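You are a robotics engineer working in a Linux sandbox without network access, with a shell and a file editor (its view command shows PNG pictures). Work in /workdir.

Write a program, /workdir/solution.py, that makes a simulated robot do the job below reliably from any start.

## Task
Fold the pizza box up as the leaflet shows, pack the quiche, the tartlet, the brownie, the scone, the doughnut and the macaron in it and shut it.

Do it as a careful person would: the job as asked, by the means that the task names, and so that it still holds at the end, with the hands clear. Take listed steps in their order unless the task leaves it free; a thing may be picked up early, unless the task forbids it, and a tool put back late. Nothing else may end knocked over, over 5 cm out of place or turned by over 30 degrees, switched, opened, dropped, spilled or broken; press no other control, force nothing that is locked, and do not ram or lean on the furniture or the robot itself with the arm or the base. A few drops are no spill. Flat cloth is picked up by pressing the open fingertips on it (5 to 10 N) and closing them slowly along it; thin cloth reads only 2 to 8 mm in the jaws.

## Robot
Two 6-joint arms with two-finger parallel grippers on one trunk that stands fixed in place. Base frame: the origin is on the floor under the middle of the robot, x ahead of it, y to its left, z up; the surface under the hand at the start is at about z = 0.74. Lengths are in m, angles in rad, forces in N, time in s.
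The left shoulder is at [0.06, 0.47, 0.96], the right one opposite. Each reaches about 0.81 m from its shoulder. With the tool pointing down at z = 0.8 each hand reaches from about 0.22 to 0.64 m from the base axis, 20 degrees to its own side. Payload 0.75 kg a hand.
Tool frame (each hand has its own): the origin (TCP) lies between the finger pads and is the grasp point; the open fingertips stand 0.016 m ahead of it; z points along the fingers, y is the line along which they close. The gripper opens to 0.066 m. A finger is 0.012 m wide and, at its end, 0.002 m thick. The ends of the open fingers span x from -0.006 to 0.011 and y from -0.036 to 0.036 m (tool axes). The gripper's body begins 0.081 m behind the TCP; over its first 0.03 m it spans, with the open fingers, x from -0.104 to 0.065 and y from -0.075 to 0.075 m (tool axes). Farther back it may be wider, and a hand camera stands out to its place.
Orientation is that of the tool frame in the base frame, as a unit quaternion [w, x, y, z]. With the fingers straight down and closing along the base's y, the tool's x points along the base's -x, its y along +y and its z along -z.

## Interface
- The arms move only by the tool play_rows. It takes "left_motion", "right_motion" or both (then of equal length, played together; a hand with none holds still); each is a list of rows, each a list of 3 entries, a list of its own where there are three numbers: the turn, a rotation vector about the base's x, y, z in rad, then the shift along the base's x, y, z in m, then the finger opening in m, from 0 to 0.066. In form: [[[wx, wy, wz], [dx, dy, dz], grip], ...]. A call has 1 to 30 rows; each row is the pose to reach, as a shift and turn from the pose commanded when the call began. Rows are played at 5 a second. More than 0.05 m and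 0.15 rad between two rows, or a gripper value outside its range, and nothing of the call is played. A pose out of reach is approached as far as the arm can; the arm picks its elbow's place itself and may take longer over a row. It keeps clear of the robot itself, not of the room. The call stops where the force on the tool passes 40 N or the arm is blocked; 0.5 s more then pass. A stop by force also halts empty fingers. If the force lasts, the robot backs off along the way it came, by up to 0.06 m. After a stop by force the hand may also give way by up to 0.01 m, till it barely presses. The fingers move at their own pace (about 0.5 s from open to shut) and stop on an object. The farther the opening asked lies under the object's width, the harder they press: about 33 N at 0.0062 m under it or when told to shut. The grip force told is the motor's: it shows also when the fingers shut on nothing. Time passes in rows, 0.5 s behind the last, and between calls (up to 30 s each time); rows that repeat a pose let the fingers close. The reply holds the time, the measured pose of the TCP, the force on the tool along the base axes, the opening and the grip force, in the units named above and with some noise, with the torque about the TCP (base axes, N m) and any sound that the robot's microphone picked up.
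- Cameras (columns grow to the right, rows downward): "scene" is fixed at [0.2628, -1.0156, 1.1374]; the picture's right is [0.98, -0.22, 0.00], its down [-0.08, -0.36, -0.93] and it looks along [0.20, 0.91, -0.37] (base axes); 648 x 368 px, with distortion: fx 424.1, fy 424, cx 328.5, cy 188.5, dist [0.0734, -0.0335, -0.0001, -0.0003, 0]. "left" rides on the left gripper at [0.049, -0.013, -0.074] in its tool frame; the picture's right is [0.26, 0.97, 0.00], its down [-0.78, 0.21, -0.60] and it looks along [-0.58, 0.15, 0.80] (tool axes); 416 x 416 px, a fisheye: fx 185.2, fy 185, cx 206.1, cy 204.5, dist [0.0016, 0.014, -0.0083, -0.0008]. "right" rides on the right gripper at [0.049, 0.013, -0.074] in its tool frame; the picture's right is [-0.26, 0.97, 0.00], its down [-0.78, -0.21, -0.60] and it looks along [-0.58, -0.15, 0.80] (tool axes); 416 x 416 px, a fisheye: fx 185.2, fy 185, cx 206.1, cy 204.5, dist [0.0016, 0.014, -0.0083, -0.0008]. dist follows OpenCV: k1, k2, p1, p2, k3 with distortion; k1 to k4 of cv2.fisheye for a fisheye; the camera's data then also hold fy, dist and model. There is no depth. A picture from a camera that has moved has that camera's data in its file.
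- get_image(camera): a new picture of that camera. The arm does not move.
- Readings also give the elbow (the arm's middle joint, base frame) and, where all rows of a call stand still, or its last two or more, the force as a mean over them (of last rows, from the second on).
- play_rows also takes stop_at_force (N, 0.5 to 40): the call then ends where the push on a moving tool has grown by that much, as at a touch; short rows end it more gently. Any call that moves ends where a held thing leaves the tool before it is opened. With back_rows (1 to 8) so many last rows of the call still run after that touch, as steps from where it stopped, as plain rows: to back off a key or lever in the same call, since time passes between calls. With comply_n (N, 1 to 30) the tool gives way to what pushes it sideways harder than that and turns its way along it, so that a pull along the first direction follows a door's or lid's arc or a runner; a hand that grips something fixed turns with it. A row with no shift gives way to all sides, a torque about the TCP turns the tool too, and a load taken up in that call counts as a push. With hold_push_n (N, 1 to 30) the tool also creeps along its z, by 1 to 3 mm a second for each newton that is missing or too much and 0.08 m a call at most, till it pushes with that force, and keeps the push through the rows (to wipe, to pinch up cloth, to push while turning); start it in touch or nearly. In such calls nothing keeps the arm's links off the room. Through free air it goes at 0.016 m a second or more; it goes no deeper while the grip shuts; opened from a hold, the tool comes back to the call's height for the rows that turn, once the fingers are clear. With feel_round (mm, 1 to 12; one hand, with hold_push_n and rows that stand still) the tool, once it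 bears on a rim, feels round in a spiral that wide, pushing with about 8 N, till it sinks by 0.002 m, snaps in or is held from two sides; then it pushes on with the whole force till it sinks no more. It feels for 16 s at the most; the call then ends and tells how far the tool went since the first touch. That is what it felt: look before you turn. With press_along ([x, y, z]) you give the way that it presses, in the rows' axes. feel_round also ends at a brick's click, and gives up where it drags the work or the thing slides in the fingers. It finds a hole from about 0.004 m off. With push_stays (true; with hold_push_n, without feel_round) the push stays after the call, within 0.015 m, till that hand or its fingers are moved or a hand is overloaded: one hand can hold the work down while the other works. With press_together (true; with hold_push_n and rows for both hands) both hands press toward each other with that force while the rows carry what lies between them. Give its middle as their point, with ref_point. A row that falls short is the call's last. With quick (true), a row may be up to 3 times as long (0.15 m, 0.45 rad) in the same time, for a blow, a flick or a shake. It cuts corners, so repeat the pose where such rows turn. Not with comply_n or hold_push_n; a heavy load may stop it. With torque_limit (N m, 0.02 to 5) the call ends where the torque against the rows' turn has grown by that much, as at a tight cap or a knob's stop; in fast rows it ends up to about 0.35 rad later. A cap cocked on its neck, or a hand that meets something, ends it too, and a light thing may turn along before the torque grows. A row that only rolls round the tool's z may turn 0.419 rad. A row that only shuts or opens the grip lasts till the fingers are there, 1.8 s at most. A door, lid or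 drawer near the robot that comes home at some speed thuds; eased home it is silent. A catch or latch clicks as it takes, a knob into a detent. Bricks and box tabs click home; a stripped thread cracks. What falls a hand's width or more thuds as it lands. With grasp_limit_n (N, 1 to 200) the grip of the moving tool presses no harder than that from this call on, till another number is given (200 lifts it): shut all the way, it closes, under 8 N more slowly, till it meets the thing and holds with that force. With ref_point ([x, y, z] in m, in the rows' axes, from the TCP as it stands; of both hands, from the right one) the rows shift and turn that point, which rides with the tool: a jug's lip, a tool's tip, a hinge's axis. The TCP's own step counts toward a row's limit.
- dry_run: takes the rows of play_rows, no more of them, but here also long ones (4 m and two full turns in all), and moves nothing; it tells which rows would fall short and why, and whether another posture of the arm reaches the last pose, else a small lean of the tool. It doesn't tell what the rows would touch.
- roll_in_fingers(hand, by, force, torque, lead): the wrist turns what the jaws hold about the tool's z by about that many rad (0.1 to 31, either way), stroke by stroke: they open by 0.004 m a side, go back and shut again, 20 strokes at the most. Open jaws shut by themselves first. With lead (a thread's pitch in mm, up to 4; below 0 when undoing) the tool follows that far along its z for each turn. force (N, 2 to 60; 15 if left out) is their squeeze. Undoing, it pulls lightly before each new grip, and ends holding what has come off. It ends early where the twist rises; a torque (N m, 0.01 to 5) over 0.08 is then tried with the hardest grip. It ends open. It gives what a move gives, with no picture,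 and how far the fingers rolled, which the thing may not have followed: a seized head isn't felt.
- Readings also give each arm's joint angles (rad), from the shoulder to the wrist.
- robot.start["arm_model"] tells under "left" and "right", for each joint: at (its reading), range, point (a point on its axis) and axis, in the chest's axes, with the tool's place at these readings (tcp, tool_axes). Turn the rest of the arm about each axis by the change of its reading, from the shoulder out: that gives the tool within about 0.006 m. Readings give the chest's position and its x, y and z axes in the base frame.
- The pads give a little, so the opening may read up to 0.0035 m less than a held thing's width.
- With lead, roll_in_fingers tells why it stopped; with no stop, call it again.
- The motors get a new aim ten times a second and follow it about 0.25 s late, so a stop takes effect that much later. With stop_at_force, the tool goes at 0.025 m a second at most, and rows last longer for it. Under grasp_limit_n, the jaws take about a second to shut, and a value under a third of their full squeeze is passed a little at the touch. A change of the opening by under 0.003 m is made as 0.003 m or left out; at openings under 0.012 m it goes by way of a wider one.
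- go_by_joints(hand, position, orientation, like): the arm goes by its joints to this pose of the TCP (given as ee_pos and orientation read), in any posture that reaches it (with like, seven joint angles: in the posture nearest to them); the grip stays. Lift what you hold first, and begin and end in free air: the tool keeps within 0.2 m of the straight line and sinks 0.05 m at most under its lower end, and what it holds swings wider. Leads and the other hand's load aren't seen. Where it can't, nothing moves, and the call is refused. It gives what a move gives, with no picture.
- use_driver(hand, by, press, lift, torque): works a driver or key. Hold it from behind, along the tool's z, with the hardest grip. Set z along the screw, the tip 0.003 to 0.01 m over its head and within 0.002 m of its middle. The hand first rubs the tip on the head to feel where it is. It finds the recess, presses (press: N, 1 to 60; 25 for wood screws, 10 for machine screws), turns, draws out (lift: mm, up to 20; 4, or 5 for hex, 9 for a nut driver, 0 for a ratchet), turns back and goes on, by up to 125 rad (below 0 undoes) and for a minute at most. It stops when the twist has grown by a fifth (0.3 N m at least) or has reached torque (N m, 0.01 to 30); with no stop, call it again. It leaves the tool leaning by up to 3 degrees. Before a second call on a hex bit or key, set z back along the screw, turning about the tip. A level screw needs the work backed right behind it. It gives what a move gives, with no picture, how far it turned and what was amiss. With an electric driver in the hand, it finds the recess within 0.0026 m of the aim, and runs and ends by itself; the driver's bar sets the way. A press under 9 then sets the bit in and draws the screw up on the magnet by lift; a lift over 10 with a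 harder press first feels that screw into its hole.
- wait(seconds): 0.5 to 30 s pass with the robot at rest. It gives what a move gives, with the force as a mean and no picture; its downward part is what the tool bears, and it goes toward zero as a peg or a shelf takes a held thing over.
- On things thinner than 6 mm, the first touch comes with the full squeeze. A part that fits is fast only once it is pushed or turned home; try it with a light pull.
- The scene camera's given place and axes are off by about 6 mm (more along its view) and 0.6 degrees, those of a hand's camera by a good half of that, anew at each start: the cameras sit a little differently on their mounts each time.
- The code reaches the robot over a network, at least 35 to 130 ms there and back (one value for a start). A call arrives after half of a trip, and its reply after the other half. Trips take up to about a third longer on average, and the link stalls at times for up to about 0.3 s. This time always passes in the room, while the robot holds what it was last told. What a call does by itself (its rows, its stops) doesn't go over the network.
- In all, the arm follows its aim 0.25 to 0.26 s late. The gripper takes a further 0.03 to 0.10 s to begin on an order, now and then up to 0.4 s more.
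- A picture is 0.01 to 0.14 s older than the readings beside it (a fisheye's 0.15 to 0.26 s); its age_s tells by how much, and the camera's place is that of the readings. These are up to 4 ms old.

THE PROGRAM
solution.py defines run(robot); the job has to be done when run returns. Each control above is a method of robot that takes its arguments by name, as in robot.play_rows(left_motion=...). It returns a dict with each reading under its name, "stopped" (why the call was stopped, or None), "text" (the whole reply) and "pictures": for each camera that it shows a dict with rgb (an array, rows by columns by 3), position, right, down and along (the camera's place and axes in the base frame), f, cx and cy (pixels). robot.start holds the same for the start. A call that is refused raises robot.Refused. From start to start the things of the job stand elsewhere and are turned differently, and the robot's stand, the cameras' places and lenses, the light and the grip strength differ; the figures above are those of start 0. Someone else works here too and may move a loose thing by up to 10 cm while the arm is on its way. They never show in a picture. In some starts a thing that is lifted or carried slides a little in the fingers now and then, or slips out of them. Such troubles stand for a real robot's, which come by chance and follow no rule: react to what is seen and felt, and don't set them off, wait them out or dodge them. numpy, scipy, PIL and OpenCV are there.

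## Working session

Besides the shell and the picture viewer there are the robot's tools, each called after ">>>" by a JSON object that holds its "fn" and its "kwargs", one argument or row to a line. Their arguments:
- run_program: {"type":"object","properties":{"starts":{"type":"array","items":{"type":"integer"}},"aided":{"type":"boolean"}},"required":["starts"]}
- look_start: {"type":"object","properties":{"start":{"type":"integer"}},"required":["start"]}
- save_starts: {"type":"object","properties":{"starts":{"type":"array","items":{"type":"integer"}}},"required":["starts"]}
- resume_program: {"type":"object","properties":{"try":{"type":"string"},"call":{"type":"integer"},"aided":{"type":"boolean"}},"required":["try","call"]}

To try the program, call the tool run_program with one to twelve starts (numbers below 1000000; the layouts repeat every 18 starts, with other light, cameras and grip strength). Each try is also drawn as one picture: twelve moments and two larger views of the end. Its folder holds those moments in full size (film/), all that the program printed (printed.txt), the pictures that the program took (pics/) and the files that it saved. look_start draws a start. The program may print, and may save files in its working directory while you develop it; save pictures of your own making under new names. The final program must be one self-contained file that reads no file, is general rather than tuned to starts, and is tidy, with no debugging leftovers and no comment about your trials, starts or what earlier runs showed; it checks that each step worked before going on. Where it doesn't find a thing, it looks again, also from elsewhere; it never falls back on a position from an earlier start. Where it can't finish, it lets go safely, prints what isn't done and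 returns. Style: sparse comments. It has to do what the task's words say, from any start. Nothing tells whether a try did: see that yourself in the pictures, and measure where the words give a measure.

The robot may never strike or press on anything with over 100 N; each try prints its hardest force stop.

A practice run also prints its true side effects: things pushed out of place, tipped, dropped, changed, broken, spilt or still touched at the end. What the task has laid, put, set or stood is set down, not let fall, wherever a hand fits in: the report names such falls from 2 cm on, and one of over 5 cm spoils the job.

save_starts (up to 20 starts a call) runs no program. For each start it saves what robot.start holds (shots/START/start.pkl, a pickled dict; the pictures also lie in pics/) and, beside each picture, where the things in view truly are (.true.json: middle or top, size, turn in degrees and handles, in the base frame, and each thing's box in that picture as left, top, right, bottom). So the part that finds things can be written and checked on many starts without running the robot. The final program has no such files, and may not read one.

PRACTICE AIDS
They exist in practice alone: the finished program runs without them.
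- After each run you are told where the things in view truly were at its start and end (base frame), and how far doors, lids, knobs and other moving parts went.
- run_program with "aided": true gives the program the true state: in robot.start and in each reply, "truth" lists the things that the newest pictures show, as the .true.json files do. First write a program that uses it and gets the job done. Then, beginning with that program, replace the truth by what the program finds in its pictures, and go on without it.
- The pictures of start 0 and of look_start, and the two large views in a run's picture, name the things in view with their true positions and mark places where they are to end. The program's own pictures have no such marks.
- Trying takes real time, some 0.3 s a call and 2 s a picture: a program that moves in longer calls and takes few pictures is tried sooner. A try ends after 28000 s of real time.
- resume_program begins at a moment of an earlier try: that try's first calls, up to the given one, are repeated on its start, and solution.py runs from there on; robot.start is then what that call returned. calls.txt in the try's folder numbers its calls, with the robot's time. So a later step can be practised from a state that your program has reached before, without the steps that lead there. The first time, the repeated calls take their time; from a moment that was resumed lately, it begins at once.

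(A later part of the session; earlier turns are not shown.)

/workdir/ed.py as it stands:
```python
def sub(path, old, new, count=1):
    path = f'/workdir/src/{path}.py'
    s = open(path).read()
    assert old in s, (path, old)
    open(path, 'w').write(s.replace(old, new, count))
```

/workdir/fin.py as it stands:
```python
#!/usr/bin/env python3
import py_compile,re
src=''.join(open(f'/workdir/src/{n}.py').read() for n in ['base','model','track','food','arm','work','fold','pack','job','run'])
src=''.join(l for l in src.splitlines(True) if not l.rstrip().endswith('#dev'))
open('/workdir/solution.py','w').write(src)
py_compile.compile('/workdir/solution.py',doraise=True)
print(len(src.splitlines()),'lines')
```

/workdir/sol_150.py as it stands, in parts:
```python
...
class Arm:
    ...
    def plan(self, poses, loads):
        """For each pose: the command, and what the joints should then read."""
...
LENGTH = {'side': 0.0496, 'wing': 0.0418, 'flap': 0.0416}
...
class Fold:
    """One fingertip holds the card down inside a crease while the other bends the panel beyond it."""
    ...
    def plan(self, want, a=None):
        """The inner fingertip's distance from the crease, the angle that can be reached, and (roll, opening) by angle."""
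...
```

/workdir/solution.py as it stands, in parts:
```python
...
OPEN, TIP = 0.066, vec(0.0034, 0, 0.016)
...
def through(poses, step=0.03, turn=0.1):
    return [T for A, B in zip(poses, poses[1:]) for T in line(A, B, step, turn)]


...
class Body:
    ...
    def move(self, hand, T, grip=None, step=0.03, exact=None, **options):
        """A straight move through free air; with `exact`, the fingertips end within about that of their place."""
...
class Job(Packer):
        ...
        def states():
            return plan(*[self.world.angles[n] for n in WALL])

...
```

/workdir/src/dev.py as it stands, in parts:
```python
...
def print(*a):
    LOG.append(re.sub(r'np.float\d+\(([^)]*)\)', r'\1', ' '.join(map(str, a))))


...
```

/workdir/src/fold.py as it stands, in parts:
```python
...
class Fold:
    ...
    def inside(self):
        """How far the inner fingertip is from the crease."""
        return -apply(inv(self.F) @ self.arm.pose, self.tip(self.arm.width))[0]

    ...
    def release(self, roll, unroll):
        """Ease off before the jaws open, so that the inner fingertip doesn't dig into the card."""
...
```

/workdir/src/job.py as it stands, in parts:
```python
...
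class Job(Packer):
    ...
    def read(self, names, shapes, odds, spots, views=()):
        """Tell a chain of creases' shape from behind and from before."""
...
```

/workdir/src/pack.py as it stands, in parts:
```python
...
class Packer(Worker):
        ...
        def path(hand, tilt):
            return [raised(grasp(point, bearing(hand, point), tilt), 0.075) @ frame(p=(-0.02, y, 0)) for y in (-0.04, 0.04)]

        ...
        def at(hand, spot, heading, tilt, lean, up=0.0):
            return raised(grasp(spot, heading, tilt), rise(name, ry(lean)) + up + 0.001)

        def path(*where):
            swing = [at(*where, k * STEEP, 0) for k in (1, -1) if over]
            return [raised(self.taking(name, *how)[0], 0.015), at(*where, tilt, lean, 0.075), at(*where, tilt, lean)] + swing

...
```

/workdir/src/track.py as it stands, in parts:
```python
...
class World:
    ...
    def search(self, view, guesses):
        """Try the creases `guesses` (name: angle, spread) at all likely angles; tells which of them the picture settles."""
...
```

```bash
cd /workdir; python3 - <<'E'
import glob,re,collections
rows=[]
for f in sorted(glob.glob('runs/1[0-5][0-9]*/**/printed.txt',recursive=True)+glob.glob('runs/1[0-5][0-9]*/printed.txt')):
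    L=open(f).read().splitlines()
    for i,l in enumerate(L):
        m=re.search(r'bend (\d+) r([-\d.]+) \(w(\d+)\) a(-?\d+)',l)
        if m and not (i+1<len(L) and re.search(r'bend \d+ r',L[i+1])):
            rows.append((f,int(m[1]),float(m[2]),int(m[3]),int(m[4])))
rows=sorted(set(rows))
print(len(rows))
c=collections.Counter((r[1]//10*10, round(r[2],1)) for r in rows)
for k in sorted(c): print(k,c[k])
E
ls runs | tail -5
```

```text
0
150_start168
150_start169
151_start168
152_start168
153_start168
```

```bash
cd /workdir; grep -l "bend " runs/*/printed.txt | wc -l; grep -l "bend " runs/*/printed.txt | tail -30 | tr '\n' ' '; f=$(grep -l "bend " runs/*/printed.txt | tail -1); grep "bend " $f | head -5 | cut -c1-200; head -30 runs/150_start169/printed.txt | cut -c1-200
```

```text
3
runs/041_start15/printed.txt runs/042_start15/printed.txt runs/043_start15/printed.txt 541 bend 70 r0.29 (w52) a24: be+=92 w+=70 box(421,-127,741,0,t0) r(1,1,-1) w44 g0 F(5,-0,13)
542 bend 102 r0.54 (w38) a27: s+=90 w+=80 r(2,-0,1) w37 g2 F(6,1,12)
544 bend 133 r0.68 (w22) a27: be+=97 w+=99 box(420,-121,742,-5,t0) r(1,0,0) w20 g1 F(5,1,11)
545 bend 161 r0.87 (w11) a29: be+=95 w+=116 box(417,-120,746,-4,t2) r(0,0,0) w13 g12 F(0,1,10)
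557 bend 88 r0.17 (w47) a37: w+=83 r(1,-0,0) w46 g0 F(7,2,13)
folding the side-: stopped in row 3 (right hand): the force on the tool passed its limit at 40 N (the readings are from after the stop); the commanded pose is now the measured one
folding the wing-: stopped in row 3 (right hand): the force on the tool passed its limit at 40 N (the readings are from after the stop); the commanded pose is now the measured one
packing the doughnut: it has moved
The box is folded, packed and shut.
```

```bash
cd /workdir; grep -n "Fold(\|\.bend(\|def fold\|def crease" -A0 src/job.py src/work.py; sed -n '/def fold/,/^    def [a-z_]*(self.*):$/p' src/job.py | head -60; python3 - <<'E'
import sol_150 as S, numpy as np
for kind,L in S.LENGTH.items():
    for rest in (0.37,0.45,0.55,0.65,0.8,1.0):
        f=S.Fold.__new__(S.Fold); f.length=L; f.flat=False; f.start=rest
        a,end,state=f.plan(2.9)
        print(kind,rest,round(a*1e3),round(end,2),np.round(state(end),3))
E
```

```text
src/job.py:23:    def fold(self, name, want, hold=0):
src/job.py:24:        flat = Fold(self, name, 'right', 1, 0, 0).flat
--
src/job.py:27:                          lambda *k: Fold(self, name, *k).path(want),
--
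src/job.py:32:        Fold(self, name, *how).bend(want, hold, effort)
--
src/job.py:421:        def crease(name, least, action):
    def fold(self, name, want, hold=0):
        flat = Fold(self, name, 'right', 1, 0, 0).flat
        self.park('left')
        how = self.choose(product(['right'], (-1, 1), PITCHES, SPOTS[name.strip('+-')]),
                          lambda *k: Fold(self, name, *k).path(want),
                          lambda hand, c, pitch, s: abs(pitch) * (8 if flat else 0.7) + 3 * abs(s),
                          skip=[n for n in NAMES if name in lineage(n)], width=0.04)
        effort = 2.5 * (self.catches[name] % 3) * (self.world.angles[name] < 0.1)
        self.catches[name] += flat
        Fold(self, name, *how).bend(want, hold, effort)

    def side(self, name):
side 0.37 14 1.49 [0.87  0.049]
side 0.45 16 1.61 [0.87  0.047]
side 0.55 18 1.8 [0.87  0.042]
side 0.65 21 2.66 [0.87  0.012]
side 0.8 26 2.72 [0.859 0.013]
side 1.0 34 2.83 [0.798 0.013]
wing 0.37 22 1.7 [0.87  0.042]
wing 0.45 23 1.85 [0.87  0.038]
wing 0.55 25 2.76 [0.87  0.011]
wing 0.65 27 2.8 [0.87  0.011]
wing 0.8 31 2.87 [0.87  0.011]
wing 1.0 38 2.9 [0.756 0.013]
flap 0.37 22 1.7 [0.87  0.042]
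flap 0.45 23 1.88 [0.87  0.037]
flap 0.55 25 2.76 [0.87  0.011]
flap 0.65 27 2.8 [0.87  0.011]
flap 0.8 32 2.87 [0.87  0.011]
flap 1.0 38 2.9 [0.753 0.013]
```

```bash
cd /workdir; cat runs/150_start159/printed.txt | cut -c1-160; grep -n "get_image" runs/150_start159/calls.txt | wc -l; ls runs/150_start159/pics | wc -l; sed -n '/^def find_pastry/,/^def fit_pastry/p' src/food.py; sed -n '/def calibrate/,/^    def [a-z_]*(self.*):$/p' src/work.py; sed -n '/def camera/,/^    def [a-z_]*(self.*):$/p' src/track.py src/model.py
```

```text
packing the quiche: it has moved
packing the quiche: it has moved
packing the quiche: it has moved
packing the quiche: it has moved
packing the quiche: it has moved
packing the quiche: it has moved
packing the quiche: it has moved
The box is folded, packed and shut.
161
328
def find_pastry(view, C, name, near, span, taken=()):
    """How sure, where and how turned an upright pastry is seen within `span` of `near`, away from the places `taken`."""
    (radius, height, _), (middle, rim, *_), cell = PASTRIES[name], LOOKS[name].split('/'), 0.0015
    steps = np.arange(-span - 0.04, span + 0.04, cell)
    grid = np.stack(np.meshgrid(steps, steps), -1) + near[:2]
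    rgb, seen = lay(view, C, view.rgb, grid, near[2] + 0.88 * height)
    nearest = hue_gaps(rgb).argmin(0)
    for point in taken:
        nearest[np.linalg.norm(grid - point[:2], axis=2) < 0.027] = 0
    x, y = np.meshgrid(*[np.arange(-27, 28) * cell] * 2)
    foot = (C[:2, 3] - near[:2]) * height / max(0.03, C[2, 3] - near[2])

    def share(names, kernel):
        where = among(names)[nearest] & seen
        met, shown = [cv2.filter2D(k.astype(np.float32), -1, kernel / kernel.sum(), borderType=cv2.BORDER_CONSTANT)
                      for k in (where, seen)]
        return met.clip(0) / shown.clip(0.7)

    def size(turn, down=0.0):
        a, b = np.tensordot(rz(-turn)[:2, :2], [x - down * foot[0], y - down * foot[1]], 1)
        return np.maximum(np.abs(a) / 0.023, np.abs(b) / 0.02) if name == 'brownie' else np.hypot(a, b) / radius

    def around(turn, low, high):
        return (np.min([size(turn, k) for k in (0, 0.3, 0.6, 0.9)], 0) > low) & (size(turn) < high)

    r, whole = np.hypot(x, y) / radius, middle + ' ' + rim
    score = np.sqrt((1.5 * share(middle, r < 0.55)).clip(0, 1) * share(rim, (r > 0.6) & (r < 0.95)))
    score -= 0.7 * share(whole, around(0, 1.25, 1.6))
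    k = np.unravel_index(score.argmax(), score.shape)
    best = (-np.inf,)
    for turn in np.arange(0, np.pi, 0.06) if name == 'brownie' else [0.0]:
        fits = cv2.GaussianBlur(share(whole, size(turn) < 1) - 0.5 * share(whole, around(turn, 1, 1.3)), (0, 0), 1.2)
        fits[np.linalg.norm(grid - grid[k], axis=2) > 0.012] = -1
        best = max(best, (fits.max(), *grid.reshape(-1, 2)[fits.argmax()], turn))
    return score[k], vec(*best[1:3], near[2]), rz(best[3])


def surface(name):
    """Patches of a pastry's surface: their middles, their areas as outward vectors, and the parts that they belong to."""
    radius, height, roundness = PASTRIES[name]
    ring = RING * (1, 0.87, 0) / np.abs(RING).max(1, keepdims=True) if name == 'brownie' else RING
    r = vec(0, .3, .55, .73, .88, 1)
    z = 1 - roundness * r**4
    r, z = np.r_[r, 1, 1, r[::-1]], np.r_[z, z[-1] / 3, -z[-1] / 3, -z[::-1]]
    r *= 1 - 0.08 * (1 - z) * (name in ('quiche', 'tartlet'))
    P = radius * r[:, None, None] * ring + height / 2 * z[:, None, None] * EZ
    a, b, c, d = [k.reshape(-1, 3) for k in (P[:-1, :-1], P[1:, :-1], P[1:, 1:], P[:-1, 1:])]
    return (a + b + c + d) / 4, np.cross(c - a, d - b) / 2, np.repeat(range(5), [48, 72, 24, 24, 144])


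def rise(name, R):
    """How much higher a pastry's middle is when it is turned so than when it lies flat."""
    return -(surface(name)[0] @ R[..., 2, :].T).min(0) - PASTRIES[name][1] / 2


def likeness(view, C, name, others):
    """How much each pixel looks like each part of a pastry, from -1 to 1; 0 where that can't be told."""
    gaps, told = hue_gaps(view.rgb), (view.robot == 0) * np.clip(view.bright / 15 - 0.5, 0, 1)
    for other, (point, R) in others.items():
        outline = view.project(C, apply(frame(R, point + PASTRIES[other][1] / 2 * EZ), 1.15 * surface(other)[0]))
        there = cv2.fillConvexPoly(np.zeros_like(view.robot), cv2.convexHull(outline.astype(np.int32)), 1)
        told[(there > 0) & among(LOOKS[other])[gaps.argmin(0)]] = 0
    parts = [np.clip((gaps[~own].min(0) - gaps[own].min(0)) / 0.04, -1, 1) * told for own in map(among, LOOKS[name].split('/'))]
    return cv2.GaussianBlur(np.dstack(parts).astype(np.float32), (0, 0), 1.5)


def fit_pastry(name, sights, near, span, floor, others, lie=None):
    def calibrate(self, view):
        if view.hand != 'scene':
            self.world.arrive(view.hand, view.q)
            arm = self.arm[view.hand]
            if min(arm.width, arm.grip) > 0.03 and arm.squeeze < 2:
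                self.world.see_fingers(view, arm.width)
        return view

    def study(self, view, spans=SPANS):
    def camera(self, view):
        if view.hand == 'scene':
            m = self.get('scene')
            return camera_frame(view.cam) @ frame(rotv(m[:3]), m[3:])
        return self.tool(view.hand, view.q, view.way, view.read) @ self.mount(view.hand)

    def arm_rows(self, H, hand, q, way, points, grad):
    def camera_rows(self, view, C, points, grad):
        H = np.zeros((len(points), len(self.x)))
        if view.hand != 'scene':
            self.arm_rows(H, view.hand, view.q, view.way, points, -grad)
        i = self.at['scene' if view.hand == 'scene' else view.hand + 'mount']
        H[:, i] = -np.c_[np.cross(points - C[:3, 3], grad) @ C[:3, :3], grad @ C[:3, :3]]
        return H

    def update(self, measure, rounds):
```

```bash
cd /workdir; cat t50.py | head -30; grep -n "get_image" runs/150_start159/calls.txt | sed -n '60,130p' | cut -c1-70 | awk '{printf "%s | ", $0} END {print ""}' | cut -c1-3000; ls runs/150_start159/pics/*.png | sed -n '60,130p' | xargs -n1 basename | tr '\n' ' '
```

```text
import sys,glob,os,re
from PIL import Image, ImageDraw
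d=f'/workdir/runs/{sys.argv[1]}'
calls=[l.split() for l in open(d+'/calls.txt')]
gi=[(int(c[0]),float(c[1])) for c in calls if c[3]=='get_image']
pics=sorted((p for p in glob.glob(d+'/pics/*.png') if not os.path.basename(p).startswith('000_')),key=lambda p:int(os.path.basename(p).split('_')[0]))
print(len(gi),len(pics))
a,b=int(sys.argv[2]),int(sys.argv[3]); size=int(sys.argv[4]) if len(sys.argv)>4 else 312
sel=[(g,p) for g,p in zip(gi,pics) if a<=g[0]<=b]
cols=max(1,1600//size); rows=(len(sel)+cols-1)//cols
W=Image.new('RGB',(min(cols,len(sel))*size,rows*size))
for k,((n,t),p) in enumerate(sel):
    m=Image.open(p).convert('RGB'); m.thumbnail((size,size)) if size<416 else None
    if size>416: m=m.resize((size,size*m.height//m.width))
    ImageDraw.Draw(m).text((3,3),f'{n} {t:.0f}s {os.path.basename(p)[:-4]}',fill=(255,255,0))
    W.paste(m,(k%cols*size,k//cols*size))
W.save('/workdir/v/a.png'); print(len(sel))
380:380 582.5 s get_image | 385:385 592.4 s get_image | 390:390 599.0 s get_image | 395:395 605.8 s get_image | 401:401 613.4 s get_image | 428:428 648.5 s get_image | 443:443 668.1 s get_image | 447:447 673.5 s get_image | 452:452 682.9 s get_image | 457:457 689.0 s get_image | 460:460 693.1 s get_image | 473:473 722.5 s get_image | 476:476 726.2 s get_image | 479:479 731.3 s get_image | 482:482 735.1 s get_image | 493:493 750.8 s get_image | 496:496 754.8 s get_image | 501:501 761.4 s get_image | 504:504 764.5 s get_image | 513:513 786.0 s get_image | 516:516 788.7 s get_image | 529:529 817.4 s get_image | 532:532 822.2 s get_image | 535:535 825.8 s get_image | 546:546 842.8 s get_image | 549:549 845.3 s get_image | 558:558 859.9 s get_image | 561:561 864.2 s get_image | 566:566 872.2 s get_image | 569:569 875.8 s get_image | 581:581 904.4 s get_image | 584:584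 908.7 s get_image | 587:587 913.7 s get_image | 590:590 917.4 s get_image | 601:601 934.2 s get_image | 604:604 938.4 s get_image | 607:607 943.6 s get_image | 610:610 947.5 s get_image | 622:622 965.7 s get_image | 625:625 968.6 s get_image | 637:637 985.4 s get_image | 640:640 989.0 s get_image | 645:645 997.2 s get_image | 650:650 1003.9 s get_image | 656:656 1010.5 s get_image | 662:662 1022.3 s get_image | 667:667 1028.8 s get_image | 670:670 1033.2 s get_image | 673:673 1036.3 s get_image | 676:676 1039.4 s get_image | 679:679 1043.3 s get_image | 681:681 1044.1 s get_image | 684:684 1047.8 s get_image | 687:687 1051.7 s get_image | 689:689 1052.5 s get_image | 692:692 1056.2 s get_image | 695:695 1060.0 s get_image | 697:697 1060.9 s get_image | 700:700 1064.5 s get_image | 703:703 1068.4 s get_image | 705:705 1069.2 s get_image | 708:708 1072.9 s get_image | 711:711 1076.8 s get_image | 713:713 1077.6 s get_image | 716:716 1081.3 s get_image | 719:719 1085.2 s get_image | 721:721 1086.0 s get_image | 724:724 1090.0 s get_image | 727:727 1093.9 s get_image | 729:729 1094.7 s get_image | 732:732 1098.4 s get_image | 
391_right.png 397_left.png 423_right.png 427_left.png 432_right.png 437_right.png 442_right.png 449_left.png 477_right.png 492_right.png 496_left.png 502_right.png 507_right.png 510_right.png 524_right.png 527_right.png 530_right.png 533_right.png 544_right.png 548_right.png 553_right.png 556_right.png 565_right.png 568_right.png 582_right.png 585_right.png 588_right.png 600_right.png 603_right.png 612_right.png 615_right.png 620_right.png 623_right.png 636_right.png 639_right.png 642_right.png 645_right.png 656_right.png 659_right.png 663_right.png 666_right.png 678_right.png 681_right.png 693_right.png 696_right.png 702_right.png 707_left.png 713_right.png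 719_right.png 724_left.png 727_left.png 730_left.png 733_left.png 736_left.png 738_left.png 741_left.png 745_left.png 747_left.png 750_left.png 753_left.png 755_left.png 758_left.png 761_left.png 763_left.png 766_left.png 769_left.png 771_left.png 774_left.png 777_left.png 779_left.png 782_left.png 
```

```bash
cd /workdir; python3 t50.py 150_start159 673 690 400
```

```text
161 161
7
```

View /workdir/v/a.png

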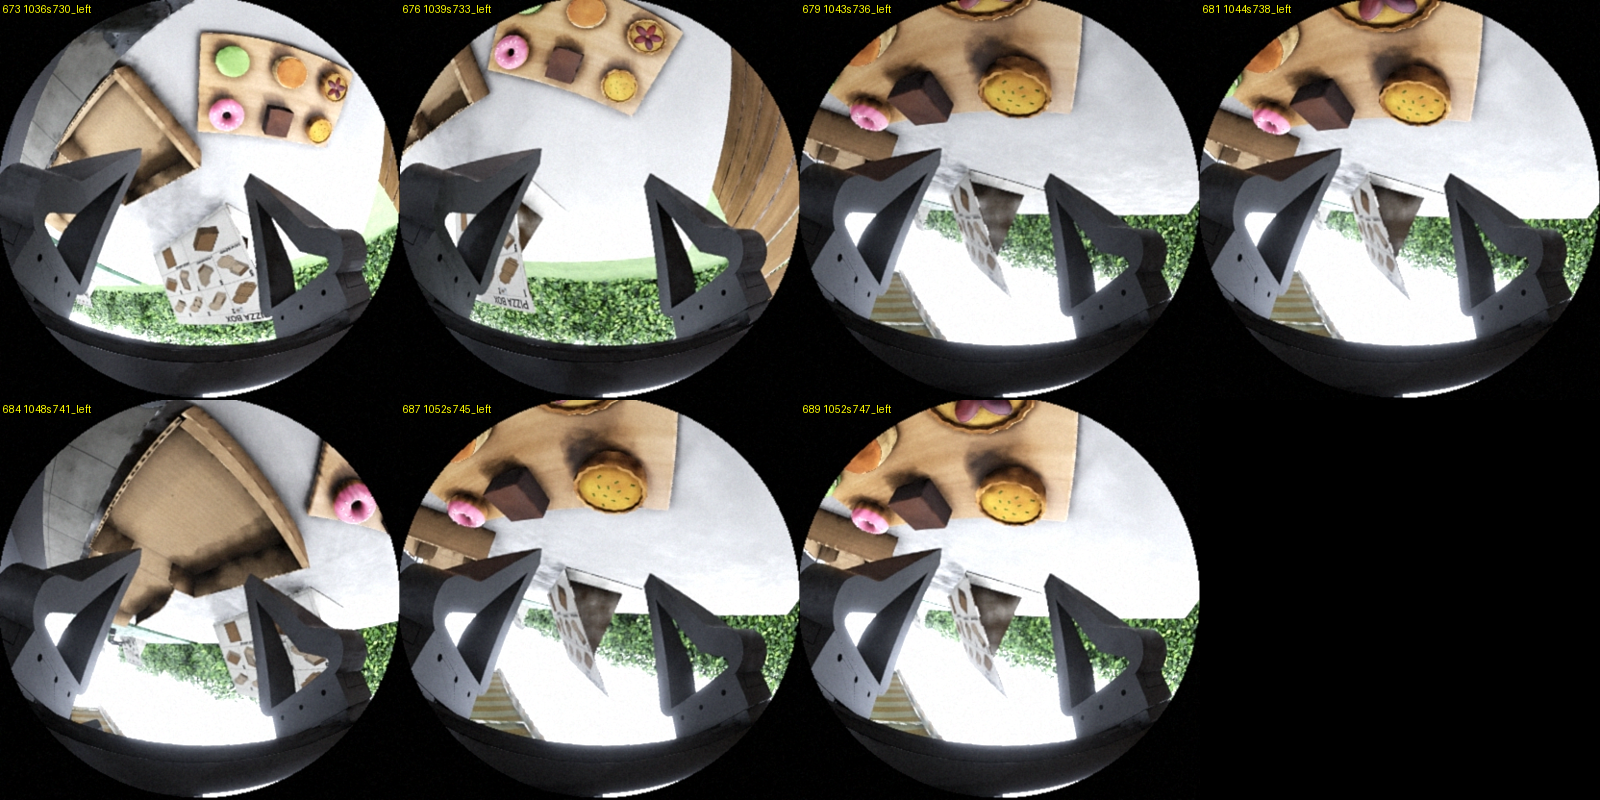

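```bash
cd /workdir; cp src/fold.py src/fold_v11.py; cp src/pack.py src/pack_v11.py; python3 - <<'E'
import sys; sys.path.insert(0,'/workdir')
from ed import sub
sub('fold', "self.release(max(0, state(last)[0]), last > 1.6)", "self.release(max(0, state(last)[0]))")
sub('fold', '''    def release(self, roll, unroll):
        """Ease off before the jaws open, so that the inner fingertip doesn't dig into the card."""
        a, w, end = self.inside(), self.arm.width, 0 if unroll else roll
''', '''    def release(self, roll):
        """Ease off before the jaws open, and stand them up before they rise, so that no fingertip digs into the card."""
        a, w = self.inside(), self.arm.width
''')
sub('fold', "(0.006, end, OPEN), 8)", "(0.006, roll * self.flat, OPEN), 8)")
sub('fold', '''            states, end = [*states[1::2], *[(0.003, r, OPEN) for r in np.linspace(roll, -0.07, 9).clip(0)]], 0
        away = [self.at(a + 0.006 * end, 0.025, end, OPEN), self.at(a, 0.065, 0, OPEN), self.at(a + 0.05, 0.09, 0, OPEN)]
        away = [self.at(a, 0.009, end, OPEN), away[0]] + through(away)
''', '''            states = [*states[1::2], *[(0.003, r, OPEN) for r in np.linspace(roll, -0.07, 9).clip(0)]]
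        away = [self.at(a, 0.025, 0, OPEN), self.at(a, 0.065, 0, OPEN), self.at(a + 0.05, 0.09, 0, OPEN)]
        away = [self.at(a, 0.009, 0, OPEN), away[0]] + through(away)
''')
sub('pack', '''        for within in (0.025, 0.006):
''', '''        for within, settled in ((0.025, 0), (0.012, 0.006), (0.012, 0)):
''')
sub('pack', '''            self.move(hand, above)
        del self.food[name]
''', '''            self.move(hand, above)
            if np.linalg.norm(self.food[name][0] - point) < settled:
                break
        del self.food[name]
''')
E
./fin.py; python3 chk2.py | grep -v "unused arg"; awk 'length>130' solution.py; diff sol_150.py solution.py; cp solution.py sol_154.py
```

```text
2410 lines
[]
1601c1601
<         self.release(max(0, state(last)[0]), last > 1.6)
---
>         self.release(max(0, state(last)[0]))
1608,1610c1608,1610
<     def release(self, roll, unroll):
<         """Ease off before the jaws open, so that the inner fingertip doesn't dig into the card."""
<         a, w, end = self.inside(), self.arm.width, 0 if unroll else roll
---
>     def release(self, roll):
>         """Ease off before the jaws open, and stand them up before they rise, so that no fingertip digs into the card."""
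>         a, w = self.inside(), self.arm.width
1613c1613
<         states = np.linspace((0.006, roll, min(OPEN, self.arm.width + 0.003)), (0.006, end, OPEN), 8)
---
>         states = np.linspace((0.006, roll, min(OPEN, self.arm.width + 0.003)), (0.006, roll * self.flat, OPEN), 8)
1616,1618c1616,1618
<             states, end = [*states[1::2], *[(0.003, r, OPEN) for r in np.linspace(roll, -0.07, 9).clip(0)]], 0
<         away = [self.at(a + 0.006 * end, 0.025, end, OPEN), self.at(a, 0.065, 0, OPEN), self.at(a + 0.05, 0.09, 0, OPEN)]
<         away = [self.at(a, 0.009, end, OPEN), away[0]] + through(away)
---
>             states = [*states[1::2], *[(0.003, r, OPEN) for r in np.linspace(roll, -0.07, 9).clip(0)]]
>         away = [self.at(a, 0.025, 0, OPEN), self.at(a, 0.065, 0, OPEN), self.at(a + 0.05, 0.09, 0, OPEN)]
>         away = [self.at(a, 0.009, 0, OPEN), away[0]] + through(away)
1877c1877
<         for within in (0.025, 0.006):
---
>         for within, settled in ((0.025, 0), (0.012, 0.006), (0.012, 0)):
1884a1885,1886
>             if np.linalg.norm(self.food[name][0] - point) < settled:
>                 break
```

>>> {"fn": "run_program", "kwargs": {
  "starts": [170,171,172,173,174,175,176,177,178,179,180,181]
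}}

```text
start 170: the program ran to its end; ended at 1421 s after 860 calls; force stops 1, the hardest at 40 N; side effects: none; picture: runs/154_start170/film.png
truly, at the start (base frame, m): pizza box middle [0.327, -0.091, 0.741], turned -168.0 degrees; quiche middle [0.392, 0.179, 0.759], turned -23.0 degrees; pizza box inside top [0.328, -0.093, 0.743], turned -168.0 degrees; tartlet middle [0.468, 0.147, 0.759], turned -23.0 degrees; brownie middle [0.424, 0.254, 0.76], turned -23.0 degrees; scone middle [0.5, 0.222, 0.763], turned -23.0 degrees; doughnut middle [0.456, 0.33, 0.761], turned -23.0 degrees; macaron middle [0.532, 0.298, 0.761], turned -23.0 degrees; pizza box front wall middle [0.302, 0.033, 0.741], turned to -0.0 degrees (shut 90.0, open 0.0); pizza box wall top middle [0.296, 0.061, 0.741], turned to -0.0 degrees (shut 90.0, open 0.0); pizza box right front ear middle [0.182, 0.009, 0.741], turned to -0.0 degrees (shut 90.0, open 0.0); pizza box inner wall middle [0.29, 0.088, 0.741], turned to 0.0 degrees (shut 90.0, open 0.0); pizza box right side middle [0.208, -0.116, 0.741], turned to 0.0 degrees (shut 90.0, open 0.0); pizza box left front ear middle [0.421, 0.058, 0.741], turned to -0.0 degrees (shut 90.0, open 0.0); pizza box left side middle [0.446, -0.067, 0.741], turned to 0.0 degrees (shut 90.0, open 0.0); pizza box back wall middle [0.353, -0.215, 0.741], turned to -0.0 degrees (shut 90.0, open 0.0)
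truly, at the end (base frame, m): pizza box inside top [0.368, -0.047, 0.743], turned 179.0 degrees; pizza box back wall middle [0.366, -0.148, 0.767], turned to 87.6 degrees (shut 90.0, open 0.0); pastry board middle [0.462, 0.238, 0.745], turned -23.0 degrees; pizza box lid middle [0.368, -0.052, 0.788], turned to 94.4 degrees (shut 90.0, open 0.0); pizza box wall top middle [0.369, 0.053, 0.792], turned to 90.0 degrees (shut 90.0, open 0.0); pizza box right lid wing middle [0.276, -0.048, 0.768], turned to 90.3 degrees (shut 90.0, open 0.0); pizza box right side middle [0.271, -0.044, 0.767], turned to 89.6 degrees (shut 90.0, open 0.0); pizza box front wall middle [0.369, 0.057, 0.767], turned to 89.4 degrees (shut 90.0, open 0.0); pizza box inner wall middle [0.369, 0.049, 0.767], turned to 89.1 degrees (shut 90.0, open 0.0); pizza box left side middle [0.464, -0.046, 0.767], turned to 89.6 degrees (shut 90.0, open 0.0)
truly, parts that move: pizza box front wall turns from 90 (shut) to 0 (open) degrees: -0 at the start, -0.1 to 90.8 on the way, 89.4 at the end; pizza box wall top turns from 90 (shut) to 0 (open) degrees: -0 at the start, -0.2 to 98.6 on the way, 90 at the end; pizza box right front ear turns from 90 (shut) to 0 (open) degrees: -0 at the start, -17.2 to 172 on the way, 89.6 at the end; pizza box inner wall turns from 90 (shut) to 0 (open) degrees: 0 at the start, 0 to 112.7 on the way, 89.1 at the end; pizza box right side turns from 90 (shut) to 0 (open) degrees: 0 at the start, 0 to 142.9 on the way, 89.6 at the end; pizza box left front ear turns from 90 (shut) to 0 (open) degrees: -0 at the start, -13 to 172 on the way, 89.6 at the end; pizza box left side turns from 90 (shut) to 0 (open) degrees: 0 at the start, 0 to 140.8 on the way, 89.6 at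 the end; pizza box back wall turns from 90 (shut) to 0 (open) degrees: -0 at the start, -2.1 to 90.7 on the way, 87.6 at the end
folding the side-: stopped in row 15 (right hand): the force on the tool passed its limit at 40 N (the readings are from after the stop); the commanded pose is now the measured one
The box is folded, packed and shut.

start 171: the program ran to its end; ended at 1343 s after 846 calls; force stops 0; side effects: none; picture: runs/154_start171/film.png
truly, at the start (base frame, m): pizza box middle [0.45, -0.124, 0.741], turned -176.0 degrees; quiche middle [0.623, 0.323, 0.759], turned 153.0 degrees; pizza box inside top [0.45, -0.126, 0.743], turned -176.0 degrees; tartlet middle [0.551, 0.361, 0.759], turned 153.0 degrees; brownie middle [0.586, 0.25, 0.76], turned 153.0 degrees; scone middle [0.513, 0.288, 0.763], turned 153.0 degrees; doughnut middle [0.548, 0.177, 0.761], turned 153.0 degrees; macaron middle [0.475, 0.215, 0.761], turned 153.0 degrees; pizza box right front ear middle [0.319, -0.006, 0.741], turned to -0.0 degrees (shut 90.0, open 0.0); pizza box right side middle [0.328, -0.133, 0.741], turned to 0.0 degrees (shut 90.0, open 0.0); pizza box front wall middle [0.44, 0.002, 0.741], turned to -0.0 degrees (shut 90.0, open 0.0); pizza box wall top middle [0.438, 0.03, 0.741], turned to -0.0 degrees (shut 90.0, open 0.0); pizza box inner wall middle [0.436, 0.058, 0.741], turned to 0.0 degrees (shut 90.0, open 0.0); pastry board middle [0.549, 0.269, 0.745], turned 153.0 degrees; pizza box right back ear middle [0.338, -0.259, 0.741], turned to 0.0 degrees (shut 90.0, open 0.0); pizza box back wall middle [0.459, -0.251, 0.741], turned to -0.0 degrees (shut 90.0, open 0.0)
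truly, at the end (base frame, m): pizza box middle [0.365, -0.038, 0.741], turned 179.0 degrees; pizza box inside top [0.365, -0.04, 0.743], turned 179.0 degrees; pizza box right back ear middle [0.294, -0.135, 0.767], turned to 89.5 degrees (shut 90.0, open 0.0); pizza box back wall middle [0.362, -0.141, 0.767], turned to 87.6 degrees (shut 90.0, open 0.0); pizza box wall top middle [0.368, 0.06, 0.792], turned to 89.8 degrees (shut 90.0, open 0.0); pizza box front wall middle [0.368, 0.063, 0.767], turned to 89.4 degrees (shut 90.0, open 0.0); pizza box inner wall middle [0.367, 0.056, 0.767], turned to 89.3 degrees (shut 90.0, open 0.0); pizza box lid middle [0.365, -0.045, 0.788], turned to 94.3 degrees (shut 90.0, open 0.0); pizza box lid flap middle [0.367, 0.052, 0.764], turned to 85.4 degrees (shut 90.0, open 0.0); pizza box right lid wing middle [0.275, -0.04, 0.768], turned to 96.0 degrees (shut 90.0, open 0.0); pastry board middle [0.549, 0.269, 0.745], turned 153.0 degrees; pizza box right side middle [0.268, -0.036, 0.767], turned to 89.6 degrees (shut 90.0, open 0.0); pizza box left side middle [0.462, -0.041, 0.767], turned to 89.6 degrees (shut 90.0, open 0.0)
truly, parts that move: pizza box right front ear turns from 90 (shut) to 0 (open) degrees: -0 at the start, -6.2 to 172 on the way, 89.6 at the end; pizza box right side turns from 90 (shut) to 0 (open) degrees: 0 at the start, 0 to 137.6 on the way, 89.6 at the end; pizza box front wall turns from 90 (shut) to 0 (open) degrees: -0 at the start, -0 to 91.3 on the way, 89.4 at the end; pizza box wall top turns from 90 (shut) to 0 (open) degrees: -0 at the start, -0.3 to 96.9 on the way, 89.8 at the end; pizza box inner wall turns from 90 (shut) to 0 (open) degrees: 0 at the start, 0 to 113.6 on the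 way, 89.3 at the end; pizza box right back ear turns from 90 (shut) to 0 (open) degrees: 0 at the start, -6.2 to 170.9 on the way, 89.5 at the end; pizza box back wall turns from 90 (shut) to 0 (open) degrees: -0 at the start, -2.3 to 90.5 on the way, 87.6 at the end; pizza box left front ear turns from 90 (shut) to 0 (open) degrees: -0 at the start, -7.6 to 172 on the way, 89.6 at the end
The box is folded, packed and shut.

start 172: the program ran to its end; ended at 1274 s after 749 calls; force stops 0; side effects: none; picture: runs/154_start172/film.png
truly, at the start (base frame, m): pizza box middle [0.389, -0.093, 0.741], turned 155.0 degrees; quiche middle [0.563, 0.382, 0.759], turned -174.0 degrees; pizza box inside top [0.388, -0.095, 0.743], turned 155.0 degrees; tartlet middle [0.481, 0.373, 0.759], turned -174.0 degrees; brownie middle [0.571, 0.3, 0.76], turned -174.0 degrees; scone middle [0.489, 0.292, 0.763], turned -174.0 degrees; doughnut middle [0.58, 0.219, 0.761], turned -174.0 degrees; macaron middle [0.498, 0.21, 0.761], turned -174.0 degrees; pizza box right side middle [0.278, -0.042, 0.741], turned to 0.0 degrees (shut 90.0, open 0.0); pizza box right front ear middle [0.332, 0.074, 0.741], turned to -0.0 degrees (shut 90.0, open 0.0); pizza box right back ear middle [0.225, -0.157, 0.741], turned to 0.0 degrees (shut 90.0, open 0.0); pizza box front wall middle [0.442, 0.022, 0.741], turned to -0.0 degrees (shut 90.0, open 0.0); pizza box wall top middle [0.454, 0.048, 0.741], turned to -0.0 degrees (shut 90.0, open 0.0); pizza box back wall middle [0.335, -0.208, 0.741], turned to -0.0 degrees (shut 90.0, open 0.0); pizza box inner wall middle [0.466, 0.073, 0.741], turned to 0.0 degrees (shut 90.0, open 0.0); pastry board middle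 [0.53, 0.296, 0.745], turned -174.0 degrees
truly, at the end (base frame, m): pizza box middle [0.374, -0.05, 0.741], turned 180.0 degrees; pizza box inside top [0.374, -0.052, 0.743], turned 180.0 degrees; pizza box right back ear middle [0.305, -0.148, 0.767], turned to 89.5 degrees (shut 90.0, open 0.0); pizza box back wall middle [0.374, -0.153, 0.767], turned to 87.6 degrees (shut 90.0, open 0.0); pastry board middle [0.53, 0.296, 0.745], turned -174.0 degrees; pizza box lid middle [0.374, -0.057, 0.788], turned to 94.3 degrees (shut 90.0, open 0.0); pizza box right lid wing middle [0.283, -0.054, 0.768], turned to 93.2 degrees (shut 90.0, open 0.0); pizza box wall top middle [0.374, 0.049, 0.792], turned to 89.6 degrees (shut 90.0, open 0.0); pizza box right side middle [0.278, -0.05, 0.767], turned to 89.6 degrees (shut 90.0, open 0.0); pizza box front wall middle [0.374, 0.052, 0.767], turned to 89.4 degrees (shut 90.0, open 0.0); pizza box inner wall middle [0.374, 0.045, 0.767], turned to 89.5 degrees (shut 90.0, open 0.0); pizza box left side middle [0.471, -0.05, 0.767], turned to 89.6 degrees (shut 90.0, open 0.0)
truly, parts that move: pizza box right side turns from 90 (shut) to 0 (open) degrees: 0 at the start, 0 to 138.2 on the way, 89.6 at the end; pizza box right front ear turns from 90 (shut) to 0 (open) degrees: -0 at the start, -7.4 to 172 on the way, 89.6 at the end; pizza box right back ear turns from 90 (shut) to 0 (open) degrees: 0 at the start, -7.4 to 172 on the way, 89.5 at the end; pizza box front wall turns from 90 (shut) to 0 (open) degrees: -0 at the start, -0.3 to 91.3 on the way, 89.4 at the end; pizza box wall top turns from 90 (shut) to 0 (open) degrees: -0 at the start, -0.2 to 98.4 on the way, 89.6 at the end; pizza box back wall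 turns from 90 (shut) to 0 (open) degrees: -0 at the start, -3.1 to 90.5 on the way, 87.6 at the end; pizza box inner wall turns from 90 (shut) to 0 (open) degrees: 0 at the start, 0 to 109 on the way, 89.5 at the end; pizza box left side turns from 90 (shut) to 0 (open) degrees: 0 at the start, 0 to 138.1 on the way, 89.6 at the end
The box is folded, packed and shut.

start 173: the program ran to its end; ended at 1320 s after 804 calls; force stops 0; side effects: none; picture: runs/154_start173/film.png
truly, at the start (base frame, m): pizza box middle [0.386, -0.155, 0.741], turned 179.0 degrees; quiche middle [0.513, 0.327, 0.759], turned -131.0 degrees; pizza box inside top [0.386, -0.157, 0.743], turned 179.0 degrees; tartlet middle [0.459, 0.266, 0.759], turned -131.0 degrees; brownie middle [0.575, 0.273, 0.76], turned -131.0 degrees; scone middle [0.521, 0.212, 0.763], turned -131.0 degrees; doughnut middle [0.636, 0.219, 0.761], turned -131.0 degrees; macaron middle [0.582, 0.158, 0.761], turned -131.0 degrees; pizza box front wall middle [0.388, -0.028, 0.741], turned to -0.0 degrees (shut 90.0, open 0.0); pizza box wall top middle [0.388, 0.0, 0.741], turned to -0.0 degrees (shut 90.0, open 0.0); pizza box inner wall middle [0.389, 0.028, 0.741], turned to 0.0 degrees (shut 90.0, open 0.0); pizza box right front ear middle [0.266, -0.025, 0.741], turned to -0.0 degrees (shut 90.0, open 0.0); pizza box right side middle [0.264, -0.153, 0.741], turned to 0.0 degrees (shut 90.0, open 0.0); pizza box left front ear middle [0.509, -0.029, 0.741], turned to -0.0 degrees (shut 90.0, open 0.0); pizza box left side middle [0.507, -0.157, 0.741], turned to 0.0 degrees (shut 90.0, open 0.0); pastry board middle [0.548, 0.243, 0.745], turned -131.0 degrees
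truly, at the end (base frame, m): pizza box middle [0.36, -0.054, 0.741], turned 180.0 degrees; pizza box inside top [0.36, -0.055, 0.743], turned 180.0 degrees; pizza box right back ear middle [0.291, -0.152, 0.767], turned to 89.5 degrees (shut 90.0, open 0.0); pizza box back wall middle [0.359, -0.156, 0.767], turned to 87.6 degrees (shut 90.0, open 0.0); pizza box lid middle [0.36, -0.061, 0.788], turned to 94.3 degrees (shut 90.0, open 0.0); pizza box right lid wing middle [0.268, -0.058, 0.768], turned to 92.3 degrees (shut 90.0, open 0.0); pizza box right side middle [0.263, -0.053, 0.767], turned to 89.6 degrees (shut 90.0, open 0.0); pizza box wall top middle [0.36, 0.045, 0.791], turned to 91.8 degrees (shut 90.0, open 0.0); pizza box front wall middle [0.36, 0.048, 0.767], turned to 89.4 degrees (shut 90.0, open 0.0); pizza box inner wall middle [0.36, 0.041, 0.767], turned to 87.4 degrees (shut 90.0, open 0.0); pastry board middle [0.547, 0.242, 0.745], turned -131.0 degrees; pizza box lid flap middle [0.36, 0.036, 0.764], turned to 85.4 degrees (shut 90.0, open 0.0); pizza box left side middle [0.456, -0.054, 0.767], turned to 89.6 degrees (shut 90.0, open 0.0)
truly, parts that move: pizza box front wall turns from 90 (shut) to 0 (open) degrees: -0 at the start, -2.6 to 92.3 on the way, 89.4 at the end; pizza box wall top turns from 90 (shut) to 0 (open) degrees: -0 at the start, -0.3 to 97.9 on the way, 91.8 at the end; pizza box inner wall turns from 90 (shut) to 0 (open) degrees: 0 at the start, 0 to 109.6 on the way, 87.4 at the end; pizza box right front ear turns from 90 (shut) to 0 (open) degrees: -0 at the start, -6 to 172 on the way, 89.6 at the end; pizza box right side turns from 90 (shut) to 0 (open) degrees: 0 at the start, 0 to 137.5 on the way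, 89.6 at the end; pizza box left front ear turns from 90 (shut) to 0 (open) degrees: -0 at the start, -3.9 to 172 on the way, 89.6 at the end; pizza box left side turns from 90 (shut) to 0 (open) degrees: 0 at the start, 0 to 136.4 on the way, 89.6 at the end; pizza box back wall turns from 90 (shut) to 0 (open) degrees: -0 at the start, -1.4 to 90.6 on the way, 87.6 at the end
The box is folded, packed and shut.

start 174: the program ran to its end; ended at 1147 s after 719 calls; force stops 0; side effects: none; picture: runs/154_start174/film.png
truly, at the start (base frame, m): pizza box middle [0.498, -0.194, 0.741], turned -169.0 degrees; quiche middle [0.39, 0.165, 0.759], turned -34.0 degrees; pizza box inside top [0.499, -0.196, 0.743], turned -169.0 degrees; tartlet middle [0.459, 0.119, 0.759], turned -34.0 degrees; brownie middle [0.436, 0.233, 0.76], turned -34.0 degrees; scone middle [0.504, 0.188, 0.763], turned -34.0 degrees; doughnut middle [0.481, 0.301, 0.761], turned -34.0 degrees; macaron middle [0.549, 0.256, 0.761], turned -34.0 degrees; pastry board middle [0.47, 0.21, 0.745], turned -34.0 degrees; pizza box right front ear middle [0.354, -0.093, 0.741], turned to -0.0 degrees (shut 90.0, open 0.0); pizza box inner wall middle [0.462, -0.015, 0.741], turned to 0.0 degrees (shut 90.0, open 0.0); pizza box right side middle [0.379, -0.218, 0.741], turned to 0.0 degrees (shut 90.0, open 0.0); pizza box wall top middle [0.467, -0.042, 0.741], turned to -0.0 degrees (shut 90.0, open 0.0); pizza box front wall middle [0.473, -0.07, 0.741], turned to -0.0 degrees (shut 90.0, open 0.0); pizza box left front ear middle [0.592, -0.045, 0.741], turned to -0.0 degrees (shut 90.0, open 0.0); pizza box right back ear middle [0.404, -0.342, 0.741], turned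 to 0.0 degrees (shut 90.0, open 0.0)
truly, at the end (base frame, m): pizza box middle [0.368, -0.05, 0.741], turned 179.0 degrees; pizza box inside top [0.367, -0.052, 0.743], turned 179.0 degrees; pizza box back wall middle [0.366, -0.153, 0.767], turned to 87.6 degrees (shut 90.0, open 0.0); pastry board middle [0.47, 0.21, 0.745], turned -34.0 degrees; pizza box lid middle [0.367, -0.057, 0.788], turned to 94.4 degrees (shut 90.0, open 0.0); pizza box right lid wing middle [0.276, -0.053, 0.768], turned to 91.6 degrees (shut 90.0, open 0.0); pizza box right side middle [0.271, -0.049, 0.767], turned to 89.6 degrees (shut 90.0, open 0.0); pizza box wall top middle [0.369, 0.049, 0.791], turned to 91.5 degrees (shut 90.0, open 0.0); pizza box front wall middle [0.369, 0.052, 0.767], turned to 89.5 degrees (shut 90.0, open 0.0); pizza box inner wall middle [0.369, 0.045, 0.767], turned to 88.3 degrees (shut 90.0, open 0.0); pizza box lid flap middle [0.369, 0.04, 0.764], turned to 84.7 degrees (shut 90.0, open 0.0); pizza box left side middle [0.464, -0.051, 0.767], turned to 89.6 degrees (shut 90.0, open 0.0)
truly, parts that move: pizza box right front ear turns from 90 (shut) to 0 (open) degrees: -0 at the start, -7.5 to 172 on the way, 89.6 at the end; pizza box inner wall turns from 90 (shut) to 0 (open) degrees: 0 at the start, 0 to 110.1 on the way, 88.3 at the end; pizza box right side turns from 90 (shut) to 0 (open) degrees: 0 at the start, 0 to 138.2 on the way, 89.6 at the end; pizza box wall top turns from 90 (shut) to 0 (open) degrees: -0 at the start, -0.3 to 98.5 on the way, 91.5 at the end; pizza box front wall turns from 90 (shut) to 0 (open) degrees: -0 at the start, -0.5 to 90.9 on the way, 89.5 at the end; pizza box left front ear turns from 90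 (shut) to 0 (open) degrees: -0 at the start, -8.7 to 172 on the way, 89.6 at the end; pizza box right back ear turns from 90 (shut) to 0 (open) degrees: 0 at the start, -7.5 to 172 on the way, 89.4 at the end; pizza box back wall turns from 90 (shut) to 0 (open) degrees: -0 at the start, -2.3 to 90.5 on the way, 87.6 at the end
The box is folded, packed and shut.

start 175: the program ran to its end; ended at 1234 s after 771 calls; force stops 0; side effects: none; picture: runs/154_start175/film.png
truly, at the start (base frame, m): pizza box middle [0.407, -0.22, 0.741], turned -172.0 degrees; quiche middle [0.401, 0.252, 0.759], turned -91.0 degrees; pizza box inside top [0.407, -0.221, 0.743], turned -172.0 degrees; tartlet middle [0.399, 0.17, 0.759], turned -91.0 degrees; brownie middle [0.483, 0.25, 0.76], turned -91.0 degrees; scone middle [0.481, 0.168, 0.763], turned -91.0 degrees; doughnut middle [0.565, 0.248, 0.761], turned -91.0 degrees; macaron middle [0.563, 0.166, 0.761], turned -91.0 degrees; pastry board middle [0.482, 0.209, 0.745], turned -91.0 degrees; pizza box right front ear middle [0.269, -0.11, 0.741], turned to -0.0 degrees (shut 90.0, open 0.0); pizza box inner wall middle [0.382, -0.038, 0.741], turned to 0.0 degrees (shut 90.0, open 0.0); pizza box wall top middle [0.386, -0.066, 0.741], turned to -0.0 degrees (shut 90.0, open 0.0); pizza box front wall middle [0.39, -0.094, 0.741], turned to -0.0 degrees (shut 90.0, open 0.0); pizza box right side middle [0.287, -0.237, 0.741], turned to 0.0 degrees (shut 90.0, open 0.0); pizza box left front ear middle [0.51, -0.077, 0.741], turned to -0.0 degrees (shut 90.0, open 0.0); pizza box left side middle [0.528, -0.203, 0.741], turned to 0.0 degrees (shut 90.0, open 0.0)
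truly, at the end (base frame, m): pizza box middle [0.364, -0.038, 0.741], turned 179.0 degrees; pizza box inside top [0.364, -0.039, 0.743], turned 179.0 degrees; pizza box back wall middle [0.362, -0.14, 0.767], turned to 87.6 degrees (shut 90.0, open 0.0); pastry board middle [0.482, 0.209, 0.745], turned -91.0 degrees; pizza box wall top middle [0.366, 0.061, 0.792], turned to 89.5 degrees (shut 90.0, open 0.0); pizza box lid middle [0.364, -0.045, 0.788], turned to 94.3 degrees (shut 90.0, open 0.0); pizza box front wall middle [0.366, 0.064, 0.767], turned to 89.4 degrees (shut 90.0, open 0.0); pizza box right lid wing middle [0.273, -0.04, 0.768], turned to 92.5 degrees (shut 90.0, open 0.0); pizza box inner wall middle [0.366, 0.057, 0.767], turned to 89.7 degrees (shut 90.0, open 0.0); pizza box right side middle [0.268, -0.036, 0.767], turned to 89.6 degrees (shut 90.0, open 0.0); pizza box lid flap middle [0.366, 0.053, 0.764], turned to 85.4 degrees (shut 90.0, open 0.0); pizza box left side middle [0.461, -0.04, 0.767], turned to 89.6 degrees (shut 90.0, open 0.0)
truly, parts that move: pizza box right front ear turns from 90 (shut) to 0 (open) degrees: -0 at the start, -11.2 to 172 on the way, 89.6 at the end; pizza box inner wall turns from 90 (shut) to 0 (open) degrees: 0 at the start, 0 to 109.4 on the way, 89.7 at the end; pizza box wall top turns from 90 (shut) to 0 (open) degrees: -0 at the start, -0.3 to 97.9 on the way, 89.5 at the end; pizza box front wall turns from 90 (shut) to 0 (open) degrees: -0 at the start, -0.7 to 91.2 on the way, 89.4 at the end; pizza box right side turns from 90 (shut) to 0 (open) degrees: 0 at the start, 0 to 140 on the way, 89.6 at the end; pizza box left front ear turns from 90 (shut) to 0 (open) degrees: -0 at the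 start, -9.8 to 172 on the way, 89.6 at the end; pizza box left side turns from 90 (shut) to 0 (open) degrees: 0 at the start, 0 to 139.3 on the way, 89.6 at the end; pizza box right back ear turns from 90 (shut) to 0 (open) degrees: 0 at the start, -11.2 to 172 on the way, 89.4 at the end
folding the front ear-: row 15 (row 15: the arm would meet the other arm; short by 0.033 m and 0.017 rad)
The box is folded, packed and shut.

start 176: the program ran to its end; ended at 1234 s after 766 calls; force stops 0; side effects: none; picture: runs/154_start176/film.png
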